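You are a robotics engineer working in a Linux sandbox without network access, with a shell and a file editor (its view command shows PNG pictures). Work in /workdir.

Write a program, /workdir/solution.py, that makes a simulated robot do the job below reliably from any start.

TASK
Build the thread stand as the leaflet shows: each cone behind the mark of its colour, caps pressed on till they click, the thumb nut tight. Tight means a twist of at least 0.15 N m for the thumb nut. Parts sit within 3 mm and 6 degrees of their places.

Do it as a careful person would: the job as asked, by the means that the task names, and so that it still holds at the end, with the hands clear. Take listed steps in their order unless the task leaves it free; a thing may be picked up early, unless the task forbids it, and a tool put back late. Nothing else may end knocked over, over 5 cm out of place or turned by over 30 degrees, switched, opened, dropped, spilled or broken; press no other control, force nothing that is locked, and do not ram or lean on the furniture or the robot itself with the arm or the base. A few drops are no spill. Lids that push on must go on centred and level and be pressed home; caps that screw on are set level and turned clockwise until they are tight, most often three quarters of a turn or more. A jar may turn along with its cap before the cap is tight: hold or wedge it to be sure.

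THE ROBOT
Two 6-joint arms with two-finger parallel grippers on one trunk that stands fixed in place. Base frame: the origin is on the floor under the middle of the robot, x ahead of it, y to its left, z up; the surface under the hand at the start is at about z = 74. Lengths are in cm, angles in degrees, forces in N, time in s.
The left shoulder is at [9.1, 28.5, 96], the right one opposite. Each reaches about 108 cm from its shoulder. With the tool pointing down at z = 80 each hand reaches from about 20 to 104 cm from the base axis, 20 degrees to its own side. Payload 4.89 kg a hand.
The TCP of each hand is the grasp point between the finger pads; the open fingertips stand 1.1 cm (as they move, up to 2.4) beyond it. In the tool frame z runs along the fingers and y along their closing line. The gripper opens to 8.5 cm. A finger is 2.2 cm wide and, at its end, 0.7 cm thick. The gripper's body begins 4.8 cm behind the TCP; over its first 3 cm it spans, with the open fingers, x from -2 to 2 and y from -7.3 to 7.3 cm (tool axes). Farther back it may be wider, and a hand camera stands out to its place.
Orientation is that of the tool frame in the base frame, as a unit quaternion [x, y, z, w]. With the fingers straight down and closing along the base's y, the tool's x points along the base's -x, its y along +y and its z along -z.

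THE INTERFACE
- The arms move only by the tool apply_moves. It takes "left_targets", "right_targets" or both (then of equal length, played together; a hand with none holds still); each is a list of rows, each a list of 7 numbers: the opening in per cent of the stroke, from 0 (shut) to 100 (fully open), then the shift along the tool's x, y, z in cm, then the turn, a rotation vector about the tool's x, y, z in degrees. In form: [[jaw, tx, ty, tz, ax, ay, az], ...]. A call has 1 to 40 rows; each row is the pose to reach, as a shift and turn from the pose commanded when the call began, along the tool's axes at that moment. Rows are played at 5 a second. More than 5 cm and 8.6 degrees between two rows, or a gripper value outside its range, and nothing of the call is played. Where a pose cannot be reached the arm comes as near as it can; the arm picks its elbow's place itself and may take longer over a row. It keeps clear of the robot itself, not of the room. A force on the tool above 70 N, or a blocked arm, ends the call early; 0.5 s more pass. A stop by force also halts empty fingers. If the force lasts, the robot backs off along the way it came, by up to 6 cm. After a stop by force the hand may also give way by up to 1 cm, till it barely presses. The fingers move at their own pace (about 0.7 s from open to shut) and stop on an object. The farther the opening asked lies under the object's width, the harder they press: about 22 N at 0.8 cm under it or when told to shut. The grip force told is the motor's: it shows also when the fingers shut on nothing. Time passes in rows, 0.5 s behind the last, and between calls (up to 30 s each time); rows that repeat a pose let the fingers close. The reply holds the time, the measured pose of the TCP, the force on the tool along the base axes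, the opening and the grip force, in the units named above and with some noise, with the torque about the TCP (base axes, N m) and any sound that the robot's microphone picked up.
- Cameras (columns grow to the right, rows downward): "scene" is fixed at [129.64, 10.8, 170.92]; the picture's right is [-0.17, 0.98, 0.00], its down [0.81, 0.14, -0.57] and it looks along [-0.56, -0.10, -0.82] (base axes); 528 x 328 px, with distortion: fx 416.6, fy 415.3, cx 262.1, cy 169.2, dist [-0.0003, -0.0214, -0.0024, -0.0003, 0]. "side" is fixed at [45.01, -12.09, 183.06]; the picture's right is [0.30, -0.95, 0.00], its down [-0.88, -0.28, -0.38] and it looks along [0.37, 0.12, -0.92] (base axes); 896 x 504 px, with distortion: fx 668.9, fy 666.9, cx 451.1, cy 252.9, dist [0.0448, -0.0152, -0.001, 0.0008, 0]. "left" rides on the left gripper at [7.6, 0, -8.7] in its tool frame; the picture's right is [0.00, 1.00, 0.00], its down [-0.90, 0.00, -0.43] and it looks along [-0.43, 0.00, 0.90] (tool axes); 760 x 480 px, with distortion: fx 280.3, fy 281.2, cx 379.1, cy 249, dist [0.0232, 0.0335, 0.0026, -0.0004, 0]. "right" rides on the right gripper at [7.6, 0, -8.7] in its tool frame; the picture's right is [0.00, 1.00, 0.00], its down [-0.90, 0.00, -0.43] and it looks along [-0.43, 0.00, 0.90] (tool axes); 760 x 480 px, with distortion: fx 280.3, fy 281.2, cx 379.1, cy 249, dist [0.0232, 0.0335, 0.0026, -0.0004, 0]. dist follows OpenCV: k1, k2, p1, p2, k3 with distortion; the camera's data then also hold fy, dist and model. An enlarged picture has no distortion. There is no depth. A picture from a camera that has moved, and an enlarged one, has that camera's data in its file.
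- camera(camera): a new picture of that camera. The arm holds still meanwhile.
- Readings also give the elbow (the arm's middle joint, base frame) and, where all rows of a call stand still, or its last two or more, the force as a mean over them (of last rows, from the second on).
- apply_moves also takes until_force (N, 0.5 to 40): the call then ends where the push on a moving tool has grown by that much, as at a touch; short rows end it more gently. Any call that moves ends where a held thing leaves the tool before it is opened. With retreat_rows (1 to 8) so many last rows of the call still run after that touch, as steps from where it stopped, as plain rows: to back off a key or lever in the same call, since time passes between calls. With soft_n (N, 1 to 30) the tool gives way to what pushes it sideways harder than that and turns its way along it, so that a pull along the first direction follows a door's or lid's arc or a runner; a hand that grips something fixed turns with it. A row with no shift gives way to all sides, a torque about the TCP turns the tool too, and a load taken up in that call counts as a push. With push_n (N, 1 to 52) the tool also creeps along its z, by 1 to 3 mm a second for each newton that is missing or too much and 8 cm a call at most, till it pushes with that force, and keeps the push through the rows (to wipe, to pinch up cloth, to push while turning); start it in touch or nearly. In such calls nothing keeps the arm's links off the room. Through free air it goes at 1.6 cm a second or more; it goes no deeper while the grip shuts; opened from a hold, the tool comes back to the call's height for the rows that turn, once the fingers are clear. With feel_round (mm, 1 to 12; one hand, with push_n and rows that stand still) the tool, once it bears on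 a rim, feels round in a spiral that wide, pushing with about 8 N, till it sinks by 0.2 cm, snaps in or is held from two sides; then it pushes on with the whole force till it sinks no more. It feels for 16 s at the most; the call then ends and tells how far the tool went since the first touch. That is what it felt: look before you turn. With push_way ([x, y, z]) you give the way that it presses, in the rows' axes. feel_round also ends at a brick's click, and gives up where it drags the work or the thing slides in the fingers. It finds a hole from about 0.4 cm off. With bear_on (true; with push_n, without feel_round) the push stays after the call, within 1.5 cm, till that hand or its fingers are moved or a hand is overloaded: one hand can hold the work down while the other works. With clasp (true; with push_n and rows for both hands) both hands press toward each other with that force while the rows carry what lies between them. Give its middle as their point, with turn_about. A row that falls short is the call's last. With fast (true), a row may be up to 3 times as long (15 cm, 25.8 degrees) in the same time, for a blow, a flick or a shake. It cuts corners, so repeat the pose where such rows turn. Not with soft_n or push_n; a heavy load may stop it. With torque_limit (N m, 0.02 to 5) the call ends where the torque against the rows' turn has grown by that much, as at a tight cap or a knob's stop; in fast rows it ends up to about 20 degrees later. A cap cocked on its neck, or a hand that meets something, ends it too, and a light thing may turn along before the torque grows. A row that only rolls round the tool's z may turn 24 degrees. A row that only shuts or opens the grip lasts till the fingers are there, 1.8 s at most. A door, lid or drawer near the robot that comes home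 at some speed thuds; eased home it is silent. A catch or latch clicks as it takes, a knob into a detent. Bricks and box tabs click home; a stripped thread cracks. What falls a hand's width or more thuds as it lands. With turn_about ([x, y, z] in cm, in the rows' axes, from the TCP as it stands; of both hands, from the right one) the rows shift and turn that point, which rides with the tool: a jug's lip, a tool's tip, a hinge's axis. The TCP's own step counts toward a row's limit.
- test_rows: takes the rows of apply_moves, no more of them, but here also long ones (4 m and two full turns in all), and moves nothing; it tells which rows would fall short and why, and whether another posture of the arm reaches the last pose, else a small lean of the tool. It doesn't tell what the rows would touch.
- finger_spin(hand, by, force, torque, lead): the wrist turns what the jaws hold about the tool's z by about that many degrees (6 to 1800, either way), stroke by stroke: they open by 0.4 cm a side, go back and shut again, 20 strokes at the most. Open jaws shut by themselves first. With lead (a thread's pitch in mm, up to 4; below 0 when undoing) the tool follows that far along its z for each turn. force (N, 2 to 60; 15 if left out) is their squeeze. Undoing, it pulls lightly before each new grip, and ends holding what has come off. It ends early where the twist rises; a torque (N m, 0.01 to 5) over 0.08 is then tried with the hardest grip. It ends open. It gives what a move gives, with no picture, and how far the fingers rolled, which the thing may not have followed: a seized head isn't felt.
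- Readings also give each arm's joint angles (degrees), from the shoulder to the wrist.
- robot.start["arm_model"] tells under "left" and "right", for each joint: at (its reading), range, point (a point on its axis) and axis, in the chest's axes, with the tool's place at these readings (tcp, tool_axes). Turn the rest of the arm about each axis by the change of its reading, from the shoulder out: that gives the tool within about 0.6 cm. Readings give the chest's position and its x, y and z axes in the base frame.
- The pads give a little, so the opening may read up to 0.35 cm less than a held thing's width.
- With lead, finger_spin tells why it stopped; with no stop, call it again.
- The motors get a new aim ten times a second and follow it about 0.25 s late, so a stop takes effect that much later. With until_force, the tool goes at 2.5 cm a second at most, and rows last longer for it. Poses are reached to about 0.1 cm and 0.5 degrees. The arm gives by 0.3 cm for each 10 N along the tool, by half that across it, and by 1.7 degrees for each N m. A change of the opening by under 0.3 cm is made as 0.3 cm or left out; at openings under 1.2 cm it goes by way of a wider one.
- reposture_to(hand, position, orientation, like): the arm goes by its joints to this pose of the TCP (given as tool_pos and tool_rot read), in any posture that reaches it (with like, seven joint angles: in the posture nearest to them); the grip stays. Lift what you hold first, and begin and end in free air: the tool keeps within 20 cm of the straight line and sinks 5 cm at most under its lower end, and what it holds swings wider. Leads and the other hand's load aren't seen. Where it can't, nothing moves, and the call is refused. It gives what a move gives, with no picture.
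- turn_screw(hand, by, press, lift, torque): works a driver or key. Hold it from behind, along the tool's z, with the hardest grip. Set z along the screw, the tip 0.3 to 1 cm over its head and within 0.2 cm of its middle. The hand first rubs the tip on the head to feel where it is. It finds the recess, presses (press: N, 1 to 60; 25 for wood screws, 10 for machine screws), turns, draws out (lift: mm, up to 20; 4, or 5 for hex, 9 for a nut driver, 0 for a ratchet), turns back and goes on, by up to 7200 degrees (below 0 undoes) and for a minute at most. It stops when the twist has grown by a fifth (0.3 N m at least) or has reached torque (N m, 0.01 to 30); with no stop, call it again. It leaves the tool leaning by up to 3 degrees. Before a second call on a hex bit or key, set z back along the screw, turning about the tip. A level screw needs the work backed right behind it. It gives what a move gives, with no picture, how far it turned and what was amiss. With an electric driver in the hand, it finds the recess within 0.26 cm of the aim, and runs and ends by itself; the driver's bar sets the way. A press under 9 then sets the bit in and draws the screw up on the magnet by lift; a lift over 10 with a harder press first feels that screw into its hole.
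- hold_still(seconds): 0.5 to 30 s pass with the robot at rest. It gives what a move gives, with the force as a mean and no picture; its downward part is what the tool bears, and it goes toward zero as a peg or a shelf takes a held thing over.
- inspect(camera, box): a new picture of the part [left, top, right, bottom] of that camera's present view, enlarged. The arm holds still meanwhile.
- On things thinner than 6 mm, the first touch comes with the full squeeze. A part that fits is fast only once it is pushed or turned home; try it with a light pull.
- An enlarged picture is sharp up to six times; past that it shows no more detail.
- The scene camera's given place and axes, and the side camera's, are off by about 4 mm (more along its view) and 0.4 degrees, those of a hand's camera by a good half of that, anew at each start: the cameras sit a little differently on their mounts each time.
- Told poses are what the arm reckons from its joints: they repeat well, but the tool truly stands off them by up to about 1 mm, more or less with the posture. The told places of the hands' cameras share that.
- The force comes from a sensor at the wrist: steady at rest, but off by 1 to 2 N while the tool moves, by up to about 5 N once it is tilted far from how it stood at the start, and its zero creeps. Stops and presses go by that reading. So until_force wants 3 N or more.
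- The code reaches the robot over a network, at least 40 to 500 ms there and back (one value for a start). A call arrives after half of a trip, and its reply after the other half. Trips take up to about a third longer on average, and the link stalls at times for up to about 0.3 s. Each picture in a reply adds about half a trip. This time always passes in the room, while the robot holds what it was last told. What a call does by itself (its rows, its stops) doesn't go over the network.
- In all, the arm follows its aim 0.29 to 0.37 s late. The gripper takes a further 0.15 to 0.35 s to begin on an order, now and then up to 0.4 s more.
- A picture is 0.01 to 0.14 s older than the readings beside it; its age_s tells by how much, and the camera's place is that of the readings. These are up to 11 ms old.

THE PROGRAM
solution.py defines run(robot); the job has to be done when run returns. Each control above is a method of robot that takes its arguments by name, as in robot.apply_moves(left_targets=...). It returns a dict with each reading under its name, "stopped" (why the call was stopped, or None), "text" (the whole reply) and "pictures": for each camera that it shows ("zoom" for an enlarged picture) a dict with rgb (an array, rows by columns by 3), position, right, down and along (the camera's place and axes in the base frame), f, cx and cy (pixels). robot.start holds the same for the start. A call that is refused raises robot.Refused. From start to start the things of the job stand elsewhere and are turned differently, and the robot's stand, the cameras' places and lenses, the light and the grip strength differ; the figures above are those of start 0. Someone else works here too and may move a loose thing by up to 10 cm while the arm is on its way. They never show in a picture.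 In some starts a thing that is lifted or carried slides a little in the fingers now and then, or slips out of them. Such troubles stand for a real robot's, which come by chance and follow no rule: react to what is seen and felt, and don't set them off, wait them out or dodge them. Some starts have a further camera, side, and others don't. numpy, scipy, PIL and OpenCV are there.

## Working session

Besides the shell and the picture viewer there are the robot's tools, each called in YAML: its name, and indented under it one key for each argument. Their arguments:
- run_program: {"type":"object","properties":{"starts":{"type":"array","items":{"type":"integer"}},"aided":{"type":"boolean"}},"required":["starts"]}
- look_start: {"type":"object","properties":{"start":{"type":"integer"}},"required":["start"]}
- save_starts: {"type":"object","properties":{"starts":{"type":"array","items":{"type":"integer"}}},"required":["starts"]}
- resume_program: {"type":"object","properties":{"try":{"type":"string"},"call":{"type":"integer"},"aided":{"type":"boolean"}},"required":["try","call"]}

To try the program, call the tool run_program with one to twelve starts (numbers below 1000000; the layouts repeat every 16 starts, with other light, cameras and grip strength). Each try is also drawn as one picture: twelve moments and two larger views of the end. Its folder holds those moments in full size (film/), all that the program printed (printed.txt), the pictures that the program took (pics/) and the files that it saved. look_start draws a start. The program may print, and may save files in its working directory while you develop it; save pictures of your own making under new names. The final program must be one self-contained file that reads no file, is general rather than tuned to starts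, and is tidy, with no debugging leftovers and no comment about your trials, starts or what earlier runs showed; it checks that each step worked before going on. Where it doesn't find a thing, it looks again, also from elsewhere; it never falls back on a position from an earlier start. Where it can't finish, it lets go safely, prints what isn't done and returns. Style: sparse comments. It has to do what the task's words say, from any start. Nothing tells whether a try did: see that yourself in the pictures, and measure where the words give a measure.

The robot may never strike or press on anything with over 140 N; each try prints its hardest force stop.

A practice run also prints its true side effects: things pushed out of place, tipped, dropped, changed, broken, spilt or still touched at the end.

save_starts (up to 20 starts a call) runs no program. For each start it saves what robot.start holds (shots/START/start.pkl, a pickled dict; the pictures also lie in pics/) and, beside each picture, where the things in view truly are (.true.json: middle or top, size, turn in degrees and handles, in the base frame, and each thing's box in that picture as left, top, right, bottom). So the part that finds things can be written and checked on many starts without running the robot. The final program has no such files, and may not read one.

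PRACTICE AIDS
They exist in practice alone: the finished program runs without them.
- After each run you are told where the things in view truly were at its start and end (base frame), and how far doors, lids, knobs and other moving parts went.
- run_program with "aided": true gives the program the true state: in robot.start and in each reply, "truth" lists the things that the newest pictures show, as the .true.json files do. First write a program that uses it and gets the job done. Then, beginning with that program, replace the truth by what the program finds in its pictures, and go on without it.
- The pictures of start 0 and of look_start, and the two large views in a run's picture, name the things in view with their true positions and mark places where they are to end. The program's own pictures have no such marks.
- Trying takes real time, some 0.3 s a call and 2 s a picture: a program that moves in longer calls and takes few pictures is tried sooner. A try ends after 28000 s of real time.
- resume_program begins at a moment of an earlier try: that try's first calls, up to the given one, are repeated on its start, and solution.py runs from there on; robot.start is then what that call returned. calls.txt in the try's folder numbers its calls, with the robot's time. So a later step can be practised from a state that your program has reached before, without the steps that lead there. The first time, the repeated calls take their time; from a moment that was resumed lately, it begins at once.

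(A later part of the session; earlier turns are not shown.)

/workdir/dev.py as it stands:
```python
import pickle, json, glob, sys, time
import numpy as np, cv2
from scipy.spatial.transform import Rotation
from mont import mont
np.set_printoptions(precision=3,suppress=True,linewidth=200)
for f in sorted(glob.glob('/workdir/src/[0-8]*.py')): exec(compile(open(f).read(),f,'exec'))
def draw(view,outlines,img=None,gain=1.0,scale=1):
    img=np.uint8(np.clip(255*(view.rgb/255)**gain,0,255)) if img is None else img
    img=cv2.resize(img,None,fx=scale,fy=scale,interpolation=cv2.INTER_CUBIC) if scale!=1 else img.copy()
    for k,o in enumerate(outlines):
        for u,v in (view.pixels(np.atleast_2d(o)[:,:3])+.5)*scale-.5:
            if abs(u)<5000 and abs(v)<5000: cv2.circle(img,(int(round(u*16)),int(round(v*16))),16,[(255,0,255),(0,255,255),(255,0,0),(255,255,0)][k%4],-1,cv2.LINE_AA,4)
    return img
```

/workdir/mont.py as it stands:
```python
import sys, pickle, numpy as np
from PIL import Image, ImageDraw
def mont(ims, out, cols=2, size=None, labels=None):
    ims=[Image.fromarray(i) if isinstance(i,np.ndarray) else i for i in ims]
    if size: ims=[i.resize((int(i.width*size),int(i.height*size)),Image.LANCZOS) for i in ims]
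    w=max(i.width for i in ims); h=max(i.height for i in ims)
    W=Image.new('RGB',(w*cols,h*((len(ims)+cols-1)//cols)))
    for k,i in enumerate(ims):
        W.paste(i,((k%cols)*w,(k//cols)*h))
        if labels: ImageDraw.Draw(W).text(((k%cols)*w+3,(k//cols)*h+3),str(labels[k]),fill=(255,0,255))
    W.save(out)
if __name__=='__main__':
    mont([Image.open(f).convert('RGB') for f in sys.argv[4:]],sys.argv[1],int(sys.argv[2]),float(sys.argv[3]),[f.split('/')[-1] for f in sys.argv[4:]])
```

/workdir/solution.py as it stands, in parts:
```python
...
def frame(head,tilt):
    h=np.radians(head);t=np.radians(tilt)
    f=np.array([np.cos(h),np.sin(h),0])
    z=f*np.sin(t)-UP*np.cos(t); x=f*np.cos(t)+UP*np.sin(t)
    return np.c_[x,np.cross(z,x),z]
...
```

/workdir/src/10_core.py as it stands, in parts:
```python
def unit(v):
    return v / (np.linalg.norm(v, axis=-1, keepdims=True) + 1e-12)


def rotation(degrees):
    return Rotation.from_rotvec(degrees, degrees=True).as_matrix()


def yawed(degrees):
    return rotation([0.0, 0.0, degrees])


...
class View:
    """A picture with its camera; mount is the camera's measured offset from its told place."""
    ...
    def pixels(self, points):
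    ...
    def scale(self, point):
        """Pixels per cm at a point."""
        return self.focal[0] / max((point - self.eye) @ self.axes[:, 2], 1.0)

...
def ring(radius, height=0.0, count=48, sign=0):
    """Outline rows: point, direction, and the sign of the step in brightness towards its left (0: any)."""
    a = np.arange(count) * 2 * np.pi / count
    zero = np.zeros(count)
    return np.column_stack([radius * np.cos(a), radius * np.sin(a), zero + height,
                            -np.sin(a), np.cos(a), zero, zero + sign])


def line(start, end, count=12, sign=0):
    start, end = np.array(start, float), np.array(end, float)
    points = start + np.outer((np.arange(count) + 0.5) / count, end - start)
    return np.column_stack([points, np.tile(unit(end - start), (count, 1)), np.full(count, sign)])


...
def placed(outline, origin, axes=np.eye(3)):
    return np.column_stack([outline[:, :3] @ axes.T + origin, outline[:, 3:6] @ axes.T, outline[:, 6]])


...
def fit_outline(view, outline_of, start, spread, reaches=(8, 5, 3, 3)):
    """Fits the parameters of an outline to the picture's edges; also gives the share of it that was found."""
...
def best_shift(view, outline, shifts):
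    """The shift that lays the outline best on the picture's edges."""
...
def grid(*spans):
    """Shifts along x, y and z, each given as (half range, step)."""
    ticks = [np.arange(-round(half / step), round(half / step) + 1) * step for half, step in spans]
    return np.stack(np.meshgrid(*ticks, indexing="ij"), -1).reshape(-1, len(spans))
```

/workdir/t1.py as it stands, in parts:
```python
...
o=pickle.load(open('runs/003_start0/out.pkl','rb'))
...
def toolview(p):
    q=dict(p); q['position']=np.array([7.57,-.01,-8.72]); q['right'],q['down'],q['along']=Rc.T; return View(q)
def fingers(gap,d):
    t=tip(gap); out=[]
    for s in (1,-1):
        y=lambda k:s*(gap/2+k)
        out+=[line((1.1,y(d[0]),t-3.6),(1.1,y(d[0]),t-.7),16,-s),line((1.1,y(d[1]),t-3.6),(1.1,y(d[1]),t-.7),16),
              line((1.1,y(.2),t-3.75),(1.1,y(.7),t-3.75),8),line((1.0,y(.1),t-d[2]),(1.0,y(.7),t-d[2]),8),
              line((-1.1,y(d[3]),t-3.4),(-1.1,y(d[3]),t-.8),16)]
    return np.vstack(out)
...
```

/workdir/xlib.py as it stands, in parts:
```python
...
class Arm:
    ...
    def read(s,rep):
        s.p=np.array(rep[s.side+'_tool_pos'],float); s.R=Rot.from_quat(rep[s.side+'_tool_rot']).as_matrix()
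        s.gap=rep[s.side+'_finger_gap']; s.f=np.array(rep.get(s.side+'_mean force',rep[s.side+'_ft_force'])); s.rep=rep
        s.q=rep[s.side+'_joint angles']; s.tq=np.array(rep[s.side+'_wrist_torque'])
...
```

View /workdir/v/a.png

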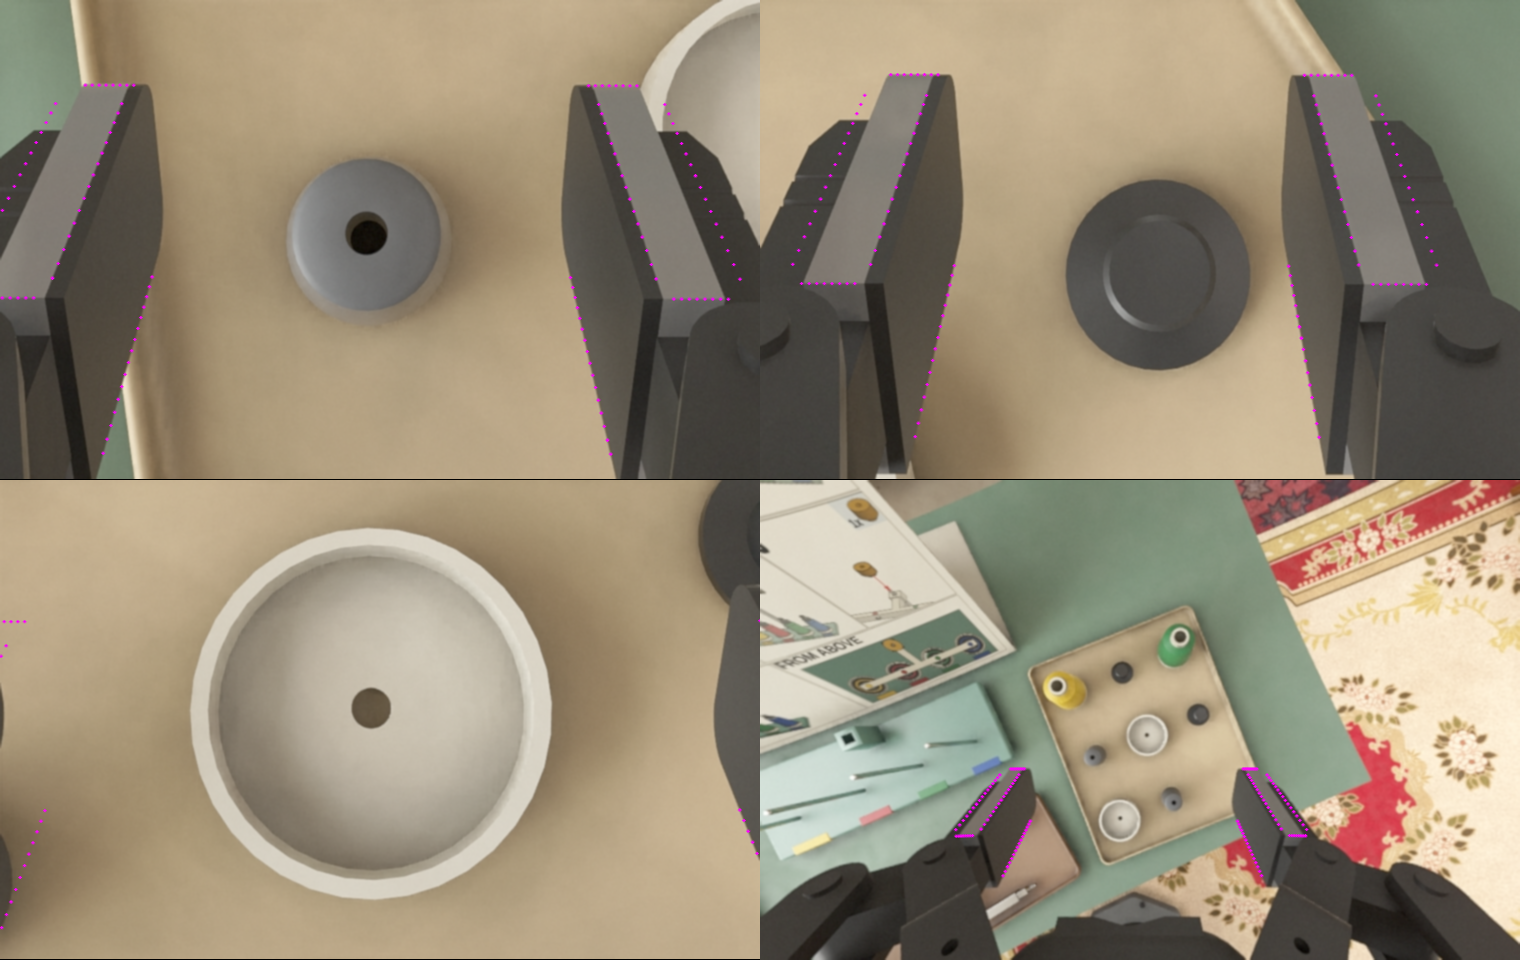

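```bash
cd /workdir; cat > t2.py <<'EOF'
exec(open('t1.py').read().split('ims=[]')[0])
d0=np.array([.14,.66,.22,0])
for n,g in (('holder_pre',4.67),('cap_pre',3.8),('survR',8.51),('survM',8.51)):
    v=toolview(o[n])
    sh=best_shift(v,fingers(g,d0),grid((.7,.05),(.7,.05),(.7,.05)))
    f=lambda x:placed(fingers(g,x[6:]),x[:3],rotation(x[3:6]))
    x,q=fit_outline(v,f,np.r_[sh,0,0,0,d0],[.3,.3,.3,.25,.25,.25,.05,.05,.1,.001],(10,8,5,3,3))
    print(n,sh,x,q)
X=[]
for s in range(16):
    st=pickle.load(open(f'shots/{s}/start.pkl','rb'))
    for c in ('left','right'):
        p=dict(st['pictures'][c]); R=Rotation.from_quat(st[c+'_tool_rot']).as_matrix(); T=np.array(st[c+'_tool_pos'])
        v=View(p); g=8.51
        sh=best_shift(v,placed(fingers(g,d0),T,R),grid((.8,.05),(.8,.05),(.8,.05))@R.T)@R
        f=lambda x:placed(fingers(g,x[6:]),T+R@x[:3],R@rotation(x[3:6]))
        x,q=fit_outline(v,f,np.r_[sh,0,0,0,d0],[.3,.3,.3,.25,.25,.25,.05,.05,.1,.001],(4,3,3,2))
        X.append(np.r_[x,q,(p['position']-T)@R])
X=np.array(X); print(X[:8]); print(X.mean(0)); print(X.std(0)); print(X.min(0)); print(X.max(0))
EOF
python3 t2.py
```

```text
holder_pre [ 0.3  -0.25 -0.05] [ 0.31  -0.252 -0.061  0.    -0.029  0.195  0.144  0.646  0.245  0.   ] 0.8984375
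cap_pre [ 0.25 -0.25 -0.4 ] [ 0.233 -0.255 -0.399  0.014  0.008  0.15   0.153  0.661  0.219 -0.   ] 0.7109375
survR [ 0.25 -0.3   0.  ] [ 0.295 -0.269 -0.035 -0.049 -0.006  0.1    0.123  0.648  0.239  0.   ] 0.953125
survM [ 0.25 -0.3   0.  ] [ 0.287 -0.272 -0.03  -0.037 -0.004  0.065  0.126  0.656  0.217  0.   ] 0.921875
[[ 0.117 -0.071  0.317  0.061  0.011 -0.029  0.124  0.661  0.216  0.     0.898  7.552 -0.013 -8.765]
 [ 0.292 -0.269 -0.035 -0.056 -0.008  0.067  0.124  0.651  0.233  0.     0.961  7.57  -0.01  -8.72 ]
 [ 0.128  0.184 -0.176 -0.063  0.01   0.067  0.132  0.65   0.225  0.     0.875  7.562 -0.038 -8.795]
 [ 0.035 -0.073 -0.083  0.102 -0.01  -0.102  0.114  0.653  0.253  0.     0.867  7.59  -0.005 -8.78 ]
 [ 0.307 -0.324 -0.331  0.099  0.    -0.06   0.122  0.661  0.236  0.     0.898  7.54   0.01  -8.74 ]
 [-0.115 -0.161  0.188  0.117 -0.003 -0.108  0.124  0.654  0.238  0.     0.945  7.6   -0.013 -8.74 ]
 [-0.248 -0.016 -0.005 -0.008 -0.012  0.005  0.124  0.655  0.233  0.     0.867  7.538  0.002 -8.785]
 [ 0.252  0.036 -0.4    0.074 -0.004 -0.059  0.13   0.651  0.23   0.     0.977  7.553  0.012 -8.765]]
[ 0.098 -0.023 -0.124  0.023  0.001 -0.014  0.123  0.655  0.228  0.     0.91   7.567  0.    -8.758]
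[0.154 0.142 0.212 0.06  0.009 0.056 0.006 0.004 0.012 0.    0.044 0.019 0.018 0.017]
[-0.248 -0.324 -0.412 -0.093 -0.015 -0.108  0.112  0.646  0.201  0.     0.805  7.53  -0.038 -8.795]
[ 0.43   0.226  0.456  0.117  0.02   0.1    0.136  0.665  0.253  0.     0.977  7.6    0.035 -8.72 ]
```

```bash
cd /workdir; cat > t3.py <<'EOF'
from dev import *
o=pickle.load(open('runs/003_start0/out.pkl','rb')); o2=pickle.load(open('runs/002_start0/out.pkl','rb'))
Rc=np.column_stack([[0,1,0],[-.903,0,-.43],[-.43,0,.903]])
M={'r':np.r_[-Rc.T@np.array([.29-.1,-.27,-.035+.12]),0,0,0],'l':np.r_[-Rc.T@np.array([.117-.1,-.07,.317+.12]),0,0,0]}
ims=[]
def rings(pic,side,c,rs,free_h=False,show=True):
    v=View(pic,M[side]); out=[]
    base=np.vstack([ring(r,h) for r,h in rs[:1]])
    sh=best_shift(v,placed(base,at(c,74.4)),grid((.8,.03),(.8,.03),(0,1)))
    n=len(rs)
    def f(x): return placed(np.vstack([ring(x[2+k],x[2+n+k]) for k in range(n)]),at(x[:2],74.4))
    x,q=fit_outline(v,f,np.r_[c+sh[:2],[r for r,h in rs],[h for r,h in rs]],[.3,.3]+[.1]*n+[.001]+[.2 if free_h else .001]*(n-1),(8,6,4,3,3))
    print(x[:2],'r',x[2:2+n],'h',x[2+n:],round(q,2))
    if show: ims.append(draw(v,[f(x)],gain=.7))
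rings(o['cup_pre'],'r',np.array([79.2,-39.8]),[(2.9,1.4),(2.6,1.4),(.33,.2),(2.6,.2)],show=False)
rings(o2['cup'],'r',np.array([79.2,-39.8]),[(2.9,1.4),(2.6,1.4),(.33,.2)],True,show=False)
rings(o['holder_pre'],'r',np.array([79.7,-32]),[(1.17,3),(.33,3),(1.5,0)],show=False)
rings(o2['holder'],'r',np.array([79.7,-32]),[(1.17,3),(.33,3),(1.5,0)],True)
rings(o['cap_pre'],'r',np.array([78.8,-47.7]),[(1.6,.3),(.9,1.9),(.8,2)],show=False)
rings(o2['cap'],'r',np.array([78.8,-47.7]),[(.8,2),(.9,1.9),(1.6,.2),(.9,.5)],True)
rings(o2['cone'],'r',np.array([89.3,-32.5]),[(1.05,7),(.73,7),(2.0,6),(2.4,.5),(1.15,6.5)],True)
rings(o2['nut'],'l',np.array([69.1,34.6]),[(1.4,1.1),(.33,1.1),(1.4,0)],True)
mont(ims,'v/a.png')
def hit(v,u,w,z):
    d=v.axes@np.r_[(np.array([u,w])-v.centre)/v.focal,1]; return v.eye+d*(z-v.eye[2])/d[2]
v=View(o['holder_pin'],M['r']); print('pin',hit(v,(896-608)/.8,(919-766)/.8,84.1))
for z in (75.0,75.1,75.2,75.3): print(z,hit(v,(916-608)/.8,(1066-766)/.8,z))
v=View(o2['socket'],M['r'])
print('pins r',hit(v,822-760,750-480,84.1),hit(v,1451-760,756-480,84.1))
for z in (77.6,77.8,78): print('socket',z,[hit(v,u-760,w-480,z)[:2] for u,w in ((1083,782),(1157,783),(1155,838),(1082,838),(1051,754),(1191,755),(1188,863),(1049,861))])
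for z in (75.0,75.1,75.2): print('sock foot',hit(v,1054-760,644-480,z),hit(v,1183-760,645-480,z))
v=View(o2['pins'],M['r'])
print('marks',[hit(v,u,w-960,75.15)[:2] for u,w in ((87,1116),(170,1116),(250,1117),(331,1117),(413,1118),(494,1118),(575,1120),(656,1120),(250,1096))])
EOF
python3 t3.py
```

```text
[ 79.165 -39.916] r [2.869 2.584 0.329 2.583] h [1.4 1.4 0.2 0.2] 0.96
[ 79.238 -39.866] r [2.867 2.581 0.328] h [1.4   1.395 0.39 ] 0.94
[ 79.625 -32.043] r [1.172 0.329 1.513] h [ 3.  3. -0.] 0.89
[ 79.684 -31.972] r [1.169 0.326 1.503] h [3.    3.107 0.121] 0.88
[ 78.682 -47.788] r [1.605 0.908 0.803] h [0.3 1.9 2. ] 0.92
[ 78.75  -47.805] r [0.809 0.905 1.662 0.91 ] h [2.    1.87  0.109 0.481] 0.61
[ 89.407 -32.532] r [1.069 0.733 1.968 2.316 1.113] h [7.    6.996 5.989 0.632 6.456] 0.76
[69.293 34.481] r [1.42  0.334 1.432] h [1.1   1.125 0.008] 0.72
pin [ 88.654 -10.124  84.1  ]
75.0 [ 88.723 -10.126  75.   ]
75.1 [ 88.702 -10.126  75.1  ]
75.2 [ 88.681 -10.126  75.2  ]
75.3 [ 88.66  -10.126  75.3  ]
pins r [ 88.758 -10.018  84.1  ] [88.862 -2.166 84.1  ]
socket 77.6 [array([94.978, -6.801]), array([95.002, -5.505]), array([96.257, -5.521]), array([96.256, -6.822]), array([94.356, -7.354]), array([94.381, -4.925]), array([96.843, -4.919]), array([96.793, -7.417])]
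socket 77.8 [array([94.803, -6.799]), array([94.826, -5.515]), array([96.07 , -5.531]), array([96.069, -6.821]), array([94.186, -7.348]), array([94.21, -4.94]), array([96.652, -4.934]), array([96.602, -7.41 ])]
socket 78 [array([94.627, -6.798]), array([94.65 , -5.525]), array([95.884, -5.541]), array([95.882, -6.82 ]), array([94.016, -7.342]), array([94.04 , -4.955]), array([96.46, -4.95]), array([96.411, -7.404])]
sock foot [93.969 -7.346 75.   ] [93.995 -4.942 75.   ]
sock foot [93.894 -7.343 75.1  ] [93.92  -4.949 75.1  ]
sock foot [93.819 -7.34  75.2  ] [93.845 -4.956 75.2  ]
marks [array([ 85.625, -20.131]), array([ 85.632, -16.032]), array([ 85.693, -12.086]), array([85.699, -8.086]), array([85.76 , -4.035]), array([85.767, -0.034]), array([85.881,  3.983]), array([85.888,  7.988]), array([ 84.583, -11.993])]
```

View /workdir/v/a.png

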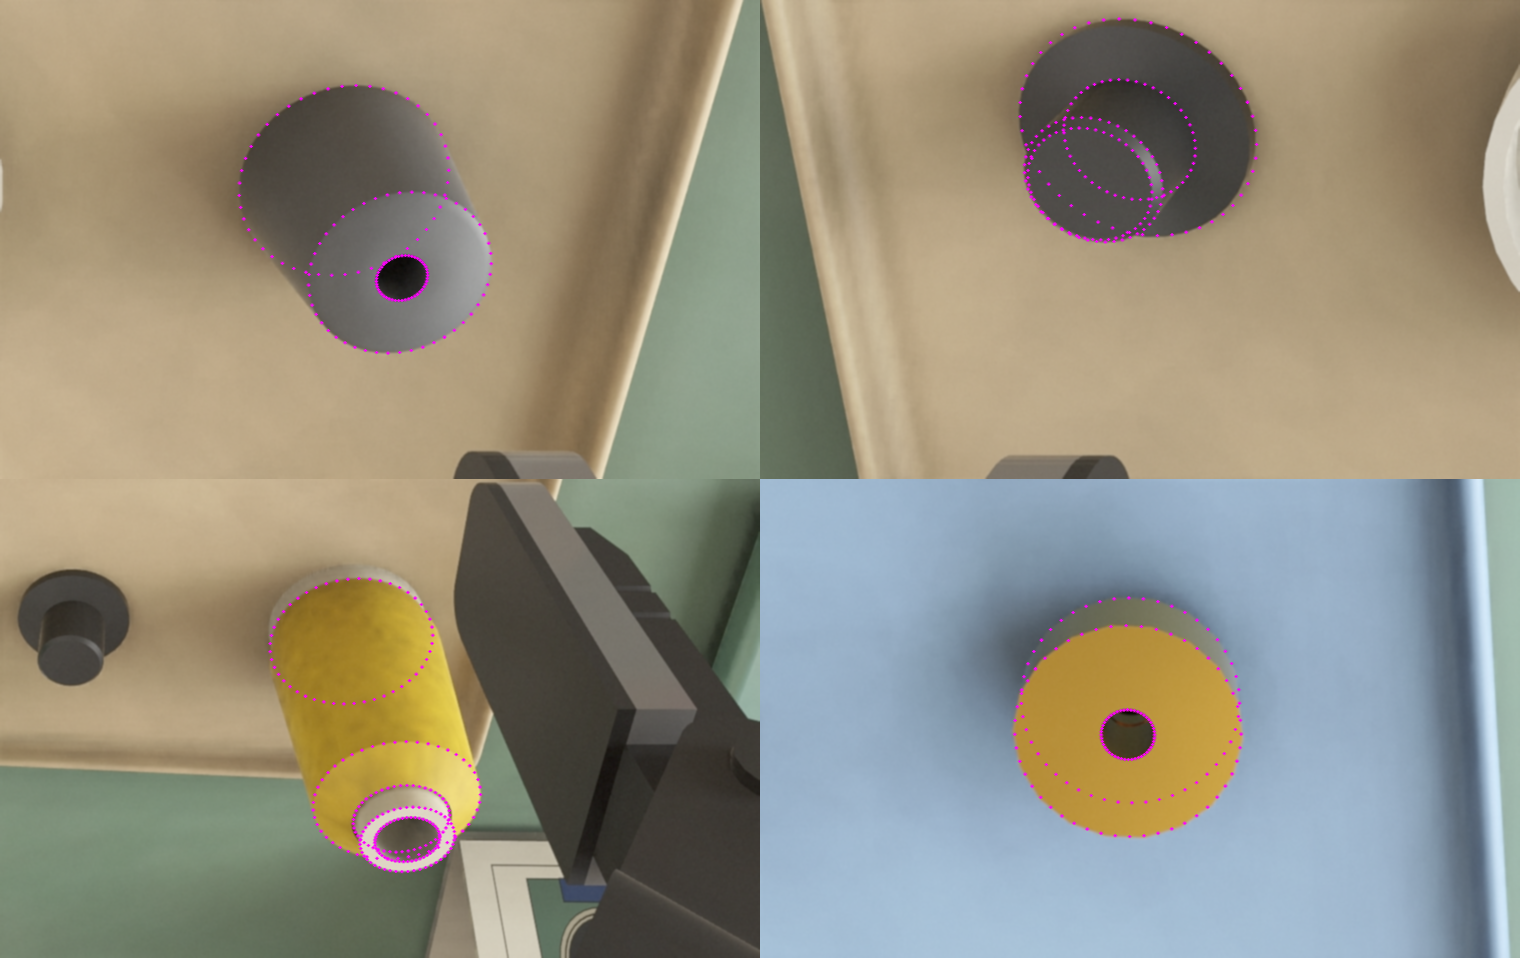

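```bash
cd /workdir; cat > src/00_head.py <<'EOF'
"""Builds the overlocker thread stand: cups, holders, cones, caps, mast, thread guide, thumb nut.

The hands work leaning forward with their cameras on top: that reaches the stand, and the
camera then looks down the axis of the part in the fingers. Lengths in cm, angles in degrees.
"""
import itertools

import cv2
import numpy as np
from scipy.spatial.transform import Rotation

UP = np.array([0.0, 0.0, 1.0])
TABLE = 74.0
FLOOR = TABLE + 0.4
DECK = TABLE + 1.0
PIN_TOP = TABLE + 10.1
SOCKET_TOP = TABLE + 4.0
CLEAR = PIN_TOP + 2.5
PIN_PLACES = (11.7, 3.9, -3.9, -11.7)
SOCKET_BEHIND = 6.45
STROKE = 8.5
LEAN = 40.0
HUES = {"red": 355.0, "yellow": 48.0, "green": 132.0, "blue": 222.0}


class Setback(Exception):
    """A step went wrong in a way that another attempt may mend."""


class GiveUp(Exception):
    """The job cannot go on."""


EOF
cat > src/40_arm.py <<'EOF'
# ---------------------------------------------------------------- arms

def attitude(heading, lean):
    """Tool axes with the camera on the side of the heading and the fingers leaning that way."""
    return yawed(heading) @ rotation([0.0, -lean, 0.0]) @ np.diag([1.0, -1.0, -1.0])


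def angles(axes):
    heading = np.degrees(np.arctan2(axes[0, 1], -axes[1, 1]))
    return heading, np.degrees(np.arctan2(axes[:, 2] @ yawed(heading)[:, 0], -axes[2, 2]))


def fingertip(gap):
    """How far the fingertips stand beyond the TCP."""
    return np.sqrt(5.715 ** 2 - (gap / 2 - 0.6) ** 2) - 3.298


def corner(gap, lean=LEAN):
    """The pads' lowest corner in the tool frame."""
    return np.array([-1.1 * np.sign(lean), 0.0, fingertip(gap)])


def pad_outline(gap):
    tip, rows = fingertip(gap), []
    for side in (1, -1):
        face = gap / 2 + 0.04
        inner, outer = side * (face + 0.14), side * (face + 0.65)
        rows += [line((1.1, inner, tip - 3.6), (1.1, inner, tip - 0.7), 16, -side),
                 line((1.1, outer, tip - 3.6), (1.1, outer, tip - 0.7), 16),
                 line((1.1, inner, tip - 3.75), (1.1, outer, tip - 3.75), 8),
                 line((1.0, inner, tip - 0.23), (1.0, outer, tip - 0.23), 8),
                 line((-1.1, side * face, tip - 3.4), (-1.1, side * face, tip - 0.8), 16)]
    return np.vstack(rows)


def hand_balls(gap):
    """Balls (x, y, z, radius) in the tool frame that cover the hand."""
    tip, half = fingertip(gap), gap / 2
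    shut = 1 - gap / STROKE
    knuckle = (half + 2.5, tip - 5.1)
    links = [((half + 0.35, tip - 0.3), (half + 0.35, tip - 3.5), 0.75, 0.4),
             ((half + 0.9, tip - 1.7), (half + 1.1, tip - 4.0), 0.4, 0.55),
             ((half + 0.9, tip - 4.3), knuckle, 0.8, 0.65),
             (knuckle, (6.2 - 0.7 * shut, -8.7 + 2.35 * shut), 0.8, 0.65),
             ((half + 0.75, tip - 4.45), (1.3, -7.75), 1.35, 0.65)]
    balls = [(x * wide, side * y, z, radius) for start, end, wide, radius in links
             for y, z in np.linspace(start, end, 6) for x in (-1, 0, 1) for side in (-1, 1)]
    balls += [(0, y, -8.2, 2.2) for y in (-2, 0, 2)] + [(0, 0, z, 4.3) for z in np.arange(-11.5, -27, -3)]
    return np.array(balls + [(8.3, 0, -10.2, 2.6)])


class Arm:
    def __init__(self, robot, side):
        self.robot, self.side = robot, side
        self.outward = 1 if side == "left" else -1
        start = robot.start
        self.root = np.array(start["chest position"]) + start["arm_model"][side]["point"][0]
        self.read(start)
        self.opening = STROKE
        self.mount = np.zeros(6)
        picture = start["pictures"][side]
        self.lens = dict(picture, position=(picture["position"] - self.pos) @ self.axes,
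                         **{name: picture[name] @ self.axes for name in ("right", "down", "along")})

    def read(self, reply):
        self.reply = reply
        self.pos = np.array(reply[self.side + "_tool_pos"], float)
        self.axes = Rotation.from_quat(reply[self.side + "_tool_rot"]).as_matrix()
        self.gap = reply[self.side + "_finger_gap"]
        self.force = np.array(reply.get(self.side + "_mean force", reply[self.side + "_ft_force"]))

    def point(self, local):
        return self.pos + self.axes @ local

    def posture(self, pos, axes):
        """The arm's bearing, the room left to its full stretch, and the room left to its last joint's stop."""
        wrist = pos - 24.2 * axes[:, 2] - self.root
        offset = np.arcsin(min(1.0, 13.4 / np.hypot(*wrist[:2])))
        bearing = np.degrees(np.arctan2(wrist[1], wrist[0]) + self.outward * offset)
        ahead, across = yawed(bearing).T[:2]
        link = unit(np.cross(axes[:, 2], across))
        forearm_end = wrist - 10.0 * link
        roll = np.degrees(np.arccos(np.clip(-link @ axes[:, 0], -1, 1)))
        return bearing, 81.7 - np.hypot(forearm_end @ ahead, forearm_end[2]), 175.0 - roll

    def wound(self, pos, axes):
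        """The heading, counted the way round that the wrist can turn."""
        bearing = self.posture(pos, axes)[0]
        return bearing + self.outward * ((self.outward * (angles(axes)[0] - bearing)) % 360.0)

    def leg(self, start, end, pace):
        (pos0, axes0), (pos1, axes1) = start, end
        first = np.array([self.wound(pos0, axes0), angles(axes0)[1]])
        last = np.array([self.wound(pos1, axes1), angles(axes1)[1]])
        twist0, twist1 = (Rotation.from_matrix(attitude(*a).T @ axes).as_rotvec(degrees=True)
                          for a, axes in ((first, axes0), (last, axes1)))
        turn = np.linalg.norm(last - first) + np.linalg.norm(twist1 - twist0)
        count = int(max(np.linalg.norm(pos1 - pos0) / pace, turn / 8.0)) + 1
        return [(pos0 + t * (pos1 - pos0), attitude(*(first + t * (last - first))) @ rotation(twist0 + t * (twist1 - twist0)))
                for t in np.arange(1, count + 1) / count]

    def send(self, rows, **options):
        rows = [[100.0 * gap / STROKE] + [float(v) for v in row] for gap, *row in rows]
        self.read(self.robot.apply_moves(**{self.side + "_targets": rows}, **options))
        return self.reply["stopped"]

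    def row(self, pos, axes, origin):
        turn = Rotation.from_matrix(origin[1].T @ axes).as_rotvec(degrees=True)
        return [self.opening, *((pos - origin[0]) @ origin[1]), *turn]

    def follow(self, *stations, pace=4.0, **options):
        """Moves through poses (position, axes); tells why it stopped short, if it did."""
        origin = (self.pos, self.axes)
        path = [pose for start, end in zip((origin,) + stations, stations) for pose in self.leg(start, end, pace)]
        while path:
            rows = list(itertools.takewhile(lambda row: np.linalg.norm(row[4:]) < 170,
                                            (self.row(*pose, origin) for pose in path[:39])))
            origin, path = path[len(rows) - 1], path[len(rows):]
            stopped = self.send(rows + rows[-1:], **options)
            if stopped:
                return stopped
        return None

    def move(self, *stations, pace=4.0):
        stopped = self.follow(*stations, pace=pace)
        if stopped or np.linalg.norm(self.pos - stations[-1][0]) > 1.5:
            raise Setback(f"the {self.side} arm stopped short: {stopped or 'out of reach'}")

    def settle(self, local, goal, axes, within=0.03):
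        """Brings a point that rides with the tool exactly to a goal."""
        for _ in range(5):
            askew = Rotation.from_matrix(self.axes.T @ axes).magnitude() > np.radians(0.3)
            if not askew and np.linalg.norm(self.point(local) - goal) < within:
                break
            aim = axes if askew else self.axes
            self.move((goal - aim @ local, aim), pace=2.0)

    def probe(self, shift, force, pace=0.5):
        """A straight move that ends at a touch; tells whether it did."""
        return self.follow((self.pos + shift, self.axes), pace=pace, until_force=force) is not None

    def grip(self, gap):
        self.opening = float(np.clip(gap, 0.0, STROKE))
        self.send([[self.opening, 0, 0, 0, 0, 0, 0]] * 2)

    def look(self, points=None, margin=1.0):
        """A picture from the hand, enlarged around these points if there are any."""
        if points is None:
            return View(self.robot.camera(camera=self.side)["pictures"][self.side], self.mount)
        lens = View(self.lens, self.mount)
        local = (np.atleast_2d(points) - self.pos) @ self.axes
        uv = lens.pixels(local)
        size = np.array(lens.rgb.shape[1::-1], float)
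        share = np.clip(np.max((np.ptp(uv, axis=0) + 2 * margin * lens.scale(local.mean(0))) / size), 1 / 6, 0.95)
        low = np.clip((uv.min(0) + uv.max(0) - share * size) / 2, 0, (1 - share) * size)
        box = [int(v) for v in np.r_[low, low + share * size]]
        return View(self.robot.inspect(camera=self.side, box=box)["pictures"]["zoom"], self.mount)

    def calibrate(self):
        """Measures how the camera truly sits, from the open fingers in its picture."""
        pads = pad_outline(STROKE)
        view = self.look(placed(pads, self.pos, self.axes)[:, :3], 0.8)
        shift = best_shift(view, placed(pads, self.pos, self.axes), grid(*[(0.9, 0.06)] * 3))
        x, found = fit_outline(view, lambda x: placed(pads, self.pos + x[:3], rotation(x[3:]) @ self.axes),
                               np.r_[shift, 0, 0, 0], [0.3] * 3 + [0.15] * 3, (6, 4, 3, 2))
        if found > 0.6:
            back = rotation(-x[3:])
            eye = self.pos + back @ (view.eye - self.pos - x[:3])
            self.mount = np.r_[(eye - view.eye) @ view.axes, -x[3:] @ view.axes]
        return found > 0.6


EOF
cat > build.sh <<'EOF'
#!/bin/bash
# usage: build.sh [dev tail files]
cd /workdir; cat src/[0-9]*.py "$@" > solution.py; python3 -m py_compile solution.py
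EOF
chmod +x build.sh
cat > log_tail.py <<'EOF'


import pickle as _pk
_LOG=open('log.txt','w'); _PICS=[]
np.set_printoptions(precision=2,suppress=True,linewidth=200)
def note(*a):
    _LOG.write(' '.join(('%.2f'%x if isinstance(x,float) else str(x)) for x in a)+'\n'); _LOG.flush()
_read=Arm.read
def _rd(self,reply):
    _read(self,reply)
    import sys as _s
    f=_s._getframe(1); names=[]
    while f and len(names)<4:
        if f.f_code.co_name not in ('send','follow'): names.append(f.f_code.co_name)
        f=f.f_back
    extra=[l[:160] for l in reply['text'].split('\n') if not l.startswith(('left_','right_','chest','clock','left joints','right joints'))]
    extra=[('TOUCH' if 'changed by as much' in l else l) for l in extra]
    note('  .',reply['clock'],self.side[0],'<'.join(names[:3]),self.pos,np.round(angles(self.axes),1),'g',self.gap,'F',np.round(self.force,1),'T',reply[self.side+'_wrist_torque'][2],'q7',reply[self.side+'_joint angles'][6],*extra)
Arm.read=_rd
_look=Arm.look
def _lk(self,*a,**k):
    import sys as _s
    v=_look(self,*a,**k)
    who=_s._getframe(1).f_code.co_name
    note('  PIC',len(_PICS),self.side,who)
    _PICS.append(dict(who=who,side=self.side,pos=self.pos,axes=self.axes,gap=self.gap,mount=self.mount.copy(),pic=v.picture,held=getattr(self,'held',None)))
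    return v
Arm.look=_lk
_vi=View.__init__
def _v(self,picture,*a,**k):
    _vi(self,picture,*a,**k); self.picture=picture
View.__init__=_v
def dump():
    out=[]
    for p in _PICS:
        q=dict(p); q['pic']={k:(v if k!='rgb' else cv2.imencode('.jpg',v,[1,95])[1]) for k,v in p['pic'].items()}
        if q['held'] is not None and not isinstance(q['held'],(tuple,np.ndarray)): q['held']=dict(vars(q['held']))
        out.append(q)
    _pk.dump(out,open('views.pkl','wb'))
EOF
cat >> dev.py <<'EOF'
def load(run):
    P=pickle.load(open(glob.glob(f'/workdir/runs/{run}*/views.pkl')[0],'rb'))
    for p in P: p['pic']['rgb']=cv2.imdecode(p['pic']['rgb'],1)
    return P
def vw(p): return View(p['pic'],p['mount'])
def truth(s):
    t=json.load(open(f'/workdir/shots/{s%16}/pics/000_scene.true.json'))['things']
    for c in ('right','left','side'):
        for a in json.load(open(f'/workdir/shots/{s%16}/pics/000_{c}.true.json'))['things']:
            if not any(a['centre']==b['centre'] for b in t): t.append(a)
    return t
EOF
cat > x1.py <<'EOF'
def run(robot):
    L,R=Arm(robot,'left'),Arm(robot,'right')
    for a in (L,R): note('cal',a.calibrate(),a.mount*10)
    def over(a,x,y,h,z=108):
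        ax=attitude(h,25); a.move((np.array([x,y,z])-ax@[7.6,0,-8.7],ax))
        a.look(); a.look([[x+dx,y+dy,75] for dx in (-12,17) for dy in (-15,15)],0)
    L.move((np.array([60,35,104.]),L.axes)); R.move((np.array([60,-35,104.]),R.axes))
    L.move((L.pos,attitude(25,0))); R.move((R.pos,attitude(-25,0)))
    over(L,77,26,15); over(R,77,-39,-20); L.move((np.array([60,42,104.]),attitude(35,25)));over(R,76,-7,-5)
    dump()
EOF
./build.sh log_tail.py x1.py
```

```text
(no output)
```

run_program:
  starts: [1,2,3,5,8,13]

```text
start 1: the program ran to its end; ended at 26 s after 16 calls; force stops 0; side effects: none; picture: runs/004_start1/film.png
truly, at the start (base frame, cm): thread stand base middle [87.8, -5.4, 79.1], turned -91.0 degrees; cone cup middle [71.4, 16.6, 75.1], turned -90.0 degrees; cone holder middle [71.4, 24.5, 75.9], turned -90.0 degrees; yellow overlocker cone middle [88.9, -29.2, 77.9], turned -92.0 degrees; cone cup middle [81.0, 24.5, 75.1], turned -90.0 degrees; cone holder middle [81.0, 16.6, 75.9], turned -90.0 degrees; red overlocker cone middle [90.6, 16.6, 77.9], turned -90.0 degrees; cone cup middle [69.7, -28.6, 75.1], turned -92.0 degrees; cone holder middle [79.3, -28.9, 75.9], turned -92.0 degrees; green overlocker cone middle [88.4, -45.0, 77.9], turned -92.0 degrees; cone cup middle [79.1, -36.8, 75.1], turned -92.0 degrees; cone holder middle [69.5, -36.5, 75.9], turned -92.0 degrees; blue overlocker cone middle [90.6, 32.4, 77.9], turned -90.0 degrees; square mast middle [67.9, -5.9, 75.0], turned 38.0 degrees; thread guide middle [73.5, -6.0, 75.1], turned 90.0 degrees; cone cap middle [81.0, 32.4, 75.4], turned -90.0 degrees
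truly, at the end (base frame, cm): thread stand base middle [87.8, -5.4, 79.1], turned -91.0 degrees; cone cup middle [71.4, 16.6, 75.1], turned -90.0 degrees; cone holder middle [71.4, 24.5, 75.9], turned -90.0 degrees; yellow overlocker cone middle [88.9, -29.2, 77.9], turned -92.0 degrees; cone cup middle [81.0, 24.5, 75.1], turned -90.0 degrees; cone holder middle [81.0, 16.6, 75.9], turned -90.0 degrees; red overlocker cone middle [90.6, 16.6, 77.9], turned -90.0 degrees; cone cup middle [69.7, -28.6, 75.1], turned -92.0 degrees; cone holder middle [79.3, -28.9, 75.9], turned -92.0 degrees; green overlocker cone middle [88.4, -45.0, 77.9], turned -92.0 degrees; cone cup middle [79.1, -36.8, 75.1], turned -92.0 degrees; cone holder middle [69.5, -36.5, 75.9], turned -92.0 degrees; blue overlocker cone middle [90.6, 32.4, 77.9], turned -90.0 degrees; square mast middle [67.9, -5.9, 75.0], turned 38.0 degrees; thread guide middle [73.5, -6.0, 75.1], turned 90.0 degrees; cone cap middle [81.0, 32.4, 75.4], turned -90.0 degrees

start 2: the program ran to its end; ended at 25 s after 16 calls; force stops 0; side effects: none; picture: runs/004_start2/film.png
truly, at the start (base frame, cm): thread stand base middle [87.8, -16.2, 79.1], turned -89.0 degrees; cone cup middle [70.0, 8.0, 75.1], turned -87.0 degrees; cone holder middle [69.6, 15.9, 75.9], turned -87.0 degrees; yellow overlocker cone middle [89.8, -42.3, 77.9], turned -99.0 degrees; cone cup middle [79.2, 16.3, 75.1], turned -87.0 degrees; cone holder middle [79.6, 8.4, 75.9], turned -87.0 degrees; red overlocker cone middle [89.1, 8.9, 77.9], turned -87.0 degrees; cone cup middle [70.8, -39.3, 75.1], turned -99.0 degrees; cone holder middle [80.3, -40.8, 75.9], turned -99.0 degrees; green overlocker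 cone middle [87.3, -57.9, 77.9], turned -99.0 degrees; cone cup middle [79.1, -48.6, 75.1], turned -99.0 degrees; cone holder middle [69.6, -47.1, 75.9], turned -99.0 degrees; blue overlocker cone middle [88.4, 24.7, 77.9], turned -87.0 degrees; square mast middle [66.8, -15.5, 75.0], turned 41.0 degrees; thread guide middle [72.5, -15.4, 75.1], turned 92.0 degrees; cone cap middle [78.8, 24.2, 75.4], turned -87.0 degrees
truly, at the end (base frame, cm): thread stand base middle [87.8, -16.2, 79.1], turned -89.0 degrees; cone cup middle [70.0, 8.0, 75.1], turned -87.0 degrees; cone holder middle [69.6, 15.9, 75.9], turned -87.0 degrees; yellow overlocker cone middle [89.8, -42.3, 77.9], turned -99.0 degrees; cone cup middle [79.2, 16.3, 75.1], turned -87.0 degrees; cone holder middle [79.6, 8.4, 75.9], turned -87.0 degrees; red overlocker cone middle [89.1, 8.9, 77.9], turned -87.0 degrees; cone cup middle [70.8, -39.3, 75.1], turned -99.0 degrees; cone holder middle [80.3, -40.8, 75.9], turned -99.0 degrees; green overlocker cone middle [87.3, -57.9, 77.9], turned -99.0 degrees; cone cup middle [79.1, -48.6, 75.1], turned -99.0 degrees; cone holder middle [69.6, -47.1, 75.9], turned -99.0 degrees; blue overlocker cone middle [88.4, 24.7, 77.9], turned -87.0 degrees; square mast middle [66.8, -15.5, 75.0], turned 41.0 degrees; thread guide middle [72.5, -15.4, 75.1], turned 92.0 degrees; cone cap middle [78.8, 24.2, 75.4], turned -87.0 degrees

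start 3: the program ran to its end; ended at 30 s after 16 calls; force stops 0; side effects: none; picture: runs/004_start3/film.png
truly, at the start (base frame, cm): thread stand base middle [92.8, -11.7, 79.1], turned -93.0 degrees; cone cup middle [74.5, 15.5, 75.1], turned -92.0 degrees; cone holder middle [74.8, 23.4, 75.9], turned -92.0 degrees; yellow overlocker cone middle [95.5, -36.9, 77.9], turned -88.0 degrees; cone cup middle [84.4, 23.1, 75.1], turned -92.0 degrees; cone holder middle [84.1, 15.2, 75.9], turned -92.0 degrees; red overlocker cone middle [93.7, 15.0, 77.9], turned -92.0 degrees; cone cup middle [76.3, -37.5, 75.1], turned -88.0 degrees; cone holder middle [85.9, -37.2, 75.9], turned -88.0 degrees; green overlocker cone middle [95.9, -52.7, 77.9], turned -88.0 degrees; cone cup middle [86.1, -45.1, 75.1], turned -88.0 degrees; cone holder middle [76.5, -45.4, 75.9], turned -88.0 degrees; blue overlocker cone middle [94.2, 30.8, 77.9], turned -92.0 degrees; square mast middle [71.1, -13.4, 75.0], turned 37.0 degrees; thread guide middle [76.7, -13.7, 75.1], turned 89.0 degrees; cone cap middle [84.6, 31.0, 75.4], turned -92.0 degrees
truly, at the end (base frame, cm): thread stand base middle [92.8, -11.7, 79.1], turned -93.0 degrees; cone cup middle [74.5, 15.5, 75.1], turned -92.0 degrees; cone holder middle [74.8, 23.4, 75.9], turned -92.0 degrees; yellow overlocker cone middle [95.5, -36.9, 77.9], turned -88.0 degrees; cone cup middle [84.4, 23.1, 75.1], turned -92.0 degrees; cone holder middle [84.1, 15.2, 75.9], turned -92.0 degrees; red overlocker cone middle [93.7, 15.0, 77.9], turned -92.0 degrees; cone cup middle [76.3, -37.5, 75.1], turned -88.0 degrees; cone holder middle [85.9, -37.2, 75.9], turned -88.0 degrees; green overlocker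 cone middle [95.9, -52.7, 77.9], turned -88.0 degrees; cone cup middle [86.1, -45.1, 75.1], turned -88.0 degrees; cone holder middle [76.5, -45.4, 75.9], turned -88.0 degrees; blue overlocker cone middle [94.2, 30.8, 77.9], turned -92.0 degrees; square mast middle [71.1, -13.4, 75.0], turned 37.0 degrees; thread guide middle [76.7, -13.7, 75.1], turned 89.0 degrees; cone cap middle [84.6, 31.0, 75.4], turned -92.0 degrees

start 5: the program ran to its end; ended at 24 s after 16 calls; force stops 0; side effects: none; picture: runs/004_start5/film.png
truly, at the start (base frame, cm): thread stand base middle [89.3, -1.4, 79.1], turned -85.0 degrees; cone cup middle [68.8, 26.3, 75.1], turned -98.0 degrees; cone holder middle [69.9, 34.1, 75.9], turned -98.0 degrees; yellow overlocker cone middle [89.1, -25.6, 77.9], turned -92.0 degrees; cone cup middle [79.4, 32.7, 75.1], turned -98.0 degrees; cone holder middle [78.3, 24.9, 75.9], turned -98.0 degrees; red overlocker cone middle [87.8, 23.5, 77.9], turned -98.0 degrees; cone cup middle [69.9, -24.8, 75.1], turned -92.0 degrees; cone holder middle [79.5, -25.2, 75.9], turned -92.0 degrees; green overlocker cone middle [88.5, -41.3, 77.9], turned -92.0 degrees; cone cup middle [79.2, -33.1, 75.1], turned -92.0 degrees; cone holder middle [69.6, -32.7, 75.9], turned -92.0 degrees; blue overlocker cone middle [90.1, 39.1, 77.9], turned -98.0 degrees; square mast middle [67.6, 0.4, 75.0], turned 38.0 degrees; thread guide middle [73.3, 0.1, 75.1], turned 89.0 degrees; cone cap middle [80.6, 40.5, 75.4], turned -98.0 degrees
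truly, at the end (base frame, cm): thread stand base middle [89.3, -1.4, 79.1], turned -85.0 degrees; cone cup middle [68.8, 26.3, 75.1], turned -98.0 degrees; cone holder middle [69.9, 34.1, 75.9], turned -98.0 degrees; yellow overlocker cone middle [89.1, -25.6, 77.9], turned -92.0 degrees; cone cup middle [79.4, 32.7, 75.1], turned -98.0 degrees; cone holder middle [78.3, 24.9, 75.9], turned -98.0 degrees; red overlocker cone middle [87.8, 23.5, 77.9], turned -98.0 degrees; cone cup middle [69.9, -24.8, 75.1], turned -92.0 degrees; cone holder middle [79.5, -25.2, 75.9], turned -92.0 degrees; green overlocker cone middle [88.5, -41.3, 77.9], turned -92.0 degrees; cone cup middle [79.2, -33.1, 75.1], turned -92.0 degrees; cone holder middle [69.6, -32.7, 75.9], turned -92.0 degrees; blue overlocker cone middle [90.1, 39.1, 77.9], turned -98.0 degrees; square mast middle [67.6, 0.4, 75.0], turned 38.0 degrees; thread guide middle [73.3, 0.1, 75.1], turned 89.0 degrees; cone cap middle [80.6, 40.5, 75.4], turned -98.0 degrees

start 8: the program ran to its end; ended at 31 s after 16 calls; force stops 0; side effects: none; picture: runs/004_start8/film.png
truly, at the start (base frame, cm): thread stand base middle [89.0, -6.0, 79.1], turned -90.0 degrees; cone cup middle [70.4, 18.3, 75.1], turned -82.0 degrees; cone holder middle [69.2, 26.1, 75.9], turned -82.0 degrees; yellow overlocker cone middle [90.6, -28.6, 77.9], turned -90.0 degrees; cone cup middle [78.7, 27.5, 75.1], turned -82.0 degrees; cone holder middle [79.9, 19.7, 75.9], turned -82.0 degrees; red overlocker cone middle [89.4, 21.1, 77.9], turned -82.0 degrees; cone cup middle [71.4, -28.6, 75.1], turned -90.0 degrees; cone holder middle [81.0, -28.6, 75.9], turned -90.0 degrees; green overlocker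 cone middle [90.6, -44.4, 77.9], turned -90.0 degrees; cone cup middle [81.0, -36.5, 75.1], turned -90.0 degrees; cone holder middle [71.4, -36.5, 75.9], turned -90.0 degrees; blue overlocker cone middle [87.1, 36.7, 77.9], turned -82.0 degrees; square mast middle [66.2, -4.9, 75.0], turned 39.0 degrees; thread guide middle [71.8, -5.1, 75.1], turned 90.0 degrees; cone cap middle [77.6, 35.4, 75.4], turned -82.0 degrees
truly, at the end (base frame, cm): thread stand base middle [89.0, -6.0, 79.1], turned -90.0 degrees; cone cup middle [70.4, 18.3, 75.1], turned -82.0 degrees; cone holder middle [69.2, 26.1, 75.9], turned -82.0 degrees; yellow overlocker cone middle [90.6, -28.6, 77.9], turned -90.0 degrees; cone cup middle [78.7, 27.5, 75.1], turned -82.0 degrees; cone holder middle [79.9, 19.7, 75.9], turned -82.0 degrees; red overlocker cone middle [89.4, 21.1, 77.9], turned -82.0 degrees; cone cup middle [71.4, -28.6, 75.1], turned -90.0 degrees; cone holder middle [81.0, -28.6, 75.9], turned -90.0 degrees; green overlocker cone middle [90.6, -44.4, 77.9], turned -90.0 degrees; cone cup middle [81.0, -36.5, 75.1], turned -90.0 degrees; cone holder middle [71.4, -36.5, 75.9], turned -90.0 degrees; blue overlocker cone middle [87.1, 36.7, 77.9], turned -82.0 degrees; square mast middle [66.2, -4.9, 75.0], turned 39.0 degrees; thread guide middle [71.8, -5.1, 75.1], turned 90.0 degrees; cone cap middle [77.6, 35.4, 75.4], turned -82.0 degrees

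start 13: the program ran to its end; ended at 25 s after 16 calls; force stops 0; side effects: none; picture: runs/004_start13/film.png
truly, at the start (base frame, cm): thread stand base middle [87.5, 4.0, 79.1], turned -90.0 degrees; cone cup middle [68.8, 28.9, 75.1], turned -91.0 degrees; cone holder middle [69.0, 36.8, 75.9], turned -91.0 degrees; yellow overlocker cone middle [89.3, -23.1, 77.9], turned -94.0 degrees; cone cup middle [78.6, 36.6, 75.1], turned -91.0 degrees; cone holder middle [78.4, 28.7, 75.9], turned -91.0 degrees; red overlocker cone middle [88.0, 28.5, 77.9], turned -91.0 degrees; cone cup middle [70.2, -21.7, 75.1], turned -94.0 degrees; cone holder middle [79.7, -22.4, 75.9], turned -94.0 degrees; green overlocker cone middle [88.1, -38.9, 77.9], turned -94.0 degrees; cone cup middle [79.2, -30.3, 75.1], turned -94.0 degrees; cone holder middle [69.6, -29.6, 75.9], turned -94.0 degrees; blue overlocker cone middle [88.4, 44.3, 77.9], turned -91.0 degrees; square mast middle [67.0, 1.7, 75.0], turned 38.0 degrees; thread guide middle [72.6, 1.5, 75.1], turned 89.0 degrees; cone cap middle [78.8, 44.5, 75.4], turned -91.0 degrees
truly, at the end (base frame, cm): thread stand base middle [87.5, 4.0, 79.1], turned -90.0 degrees; cone cup middle [68.8, 28.9, 75.1], turned -91.0 degrees; cone holder middle [69.0, 36.8, 75.9], turned -91.0 degrees; yellow overlocker cone middle [89.3, -23.1, 77.9], turned -94.0 degrees; cone cup middle [78.6, 36.6, 75.1], turned -91.0 degrees; cone holder middle [78.4, 28.7, 75.9], turned -91.0 degrees; red overlocker cone middle [88.0, 28.5, 77.9], turned -91.0 degrees; cone cup middle [70.2, -21.7, 75.1], turned -94.0 degrees; cone holder middle [79.7, -22.4, 75.9], turned -94.0 degrees; green overlocker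 cone middle [88.1, -38.9, 77.9], turned -94.0 degrees; cone cup middle [79.2, -30.3, 75.1], turned -94.0 degrees; cone holder middle [69.6, -29.6, 75.9], turned -94.0 degrees; blue overlocker cone middle [88.4, 44.3, 77.9], turned -91.0 degrees; square mast middle [67.0, 1.7, 75.0], turned 38.0 degrees; thread guide middle [72.6, 1.5, 75.1], turned 89.0 degrees; cone cap middle [78.8, 44.5, 75.4], turned -91.0 degrees
```

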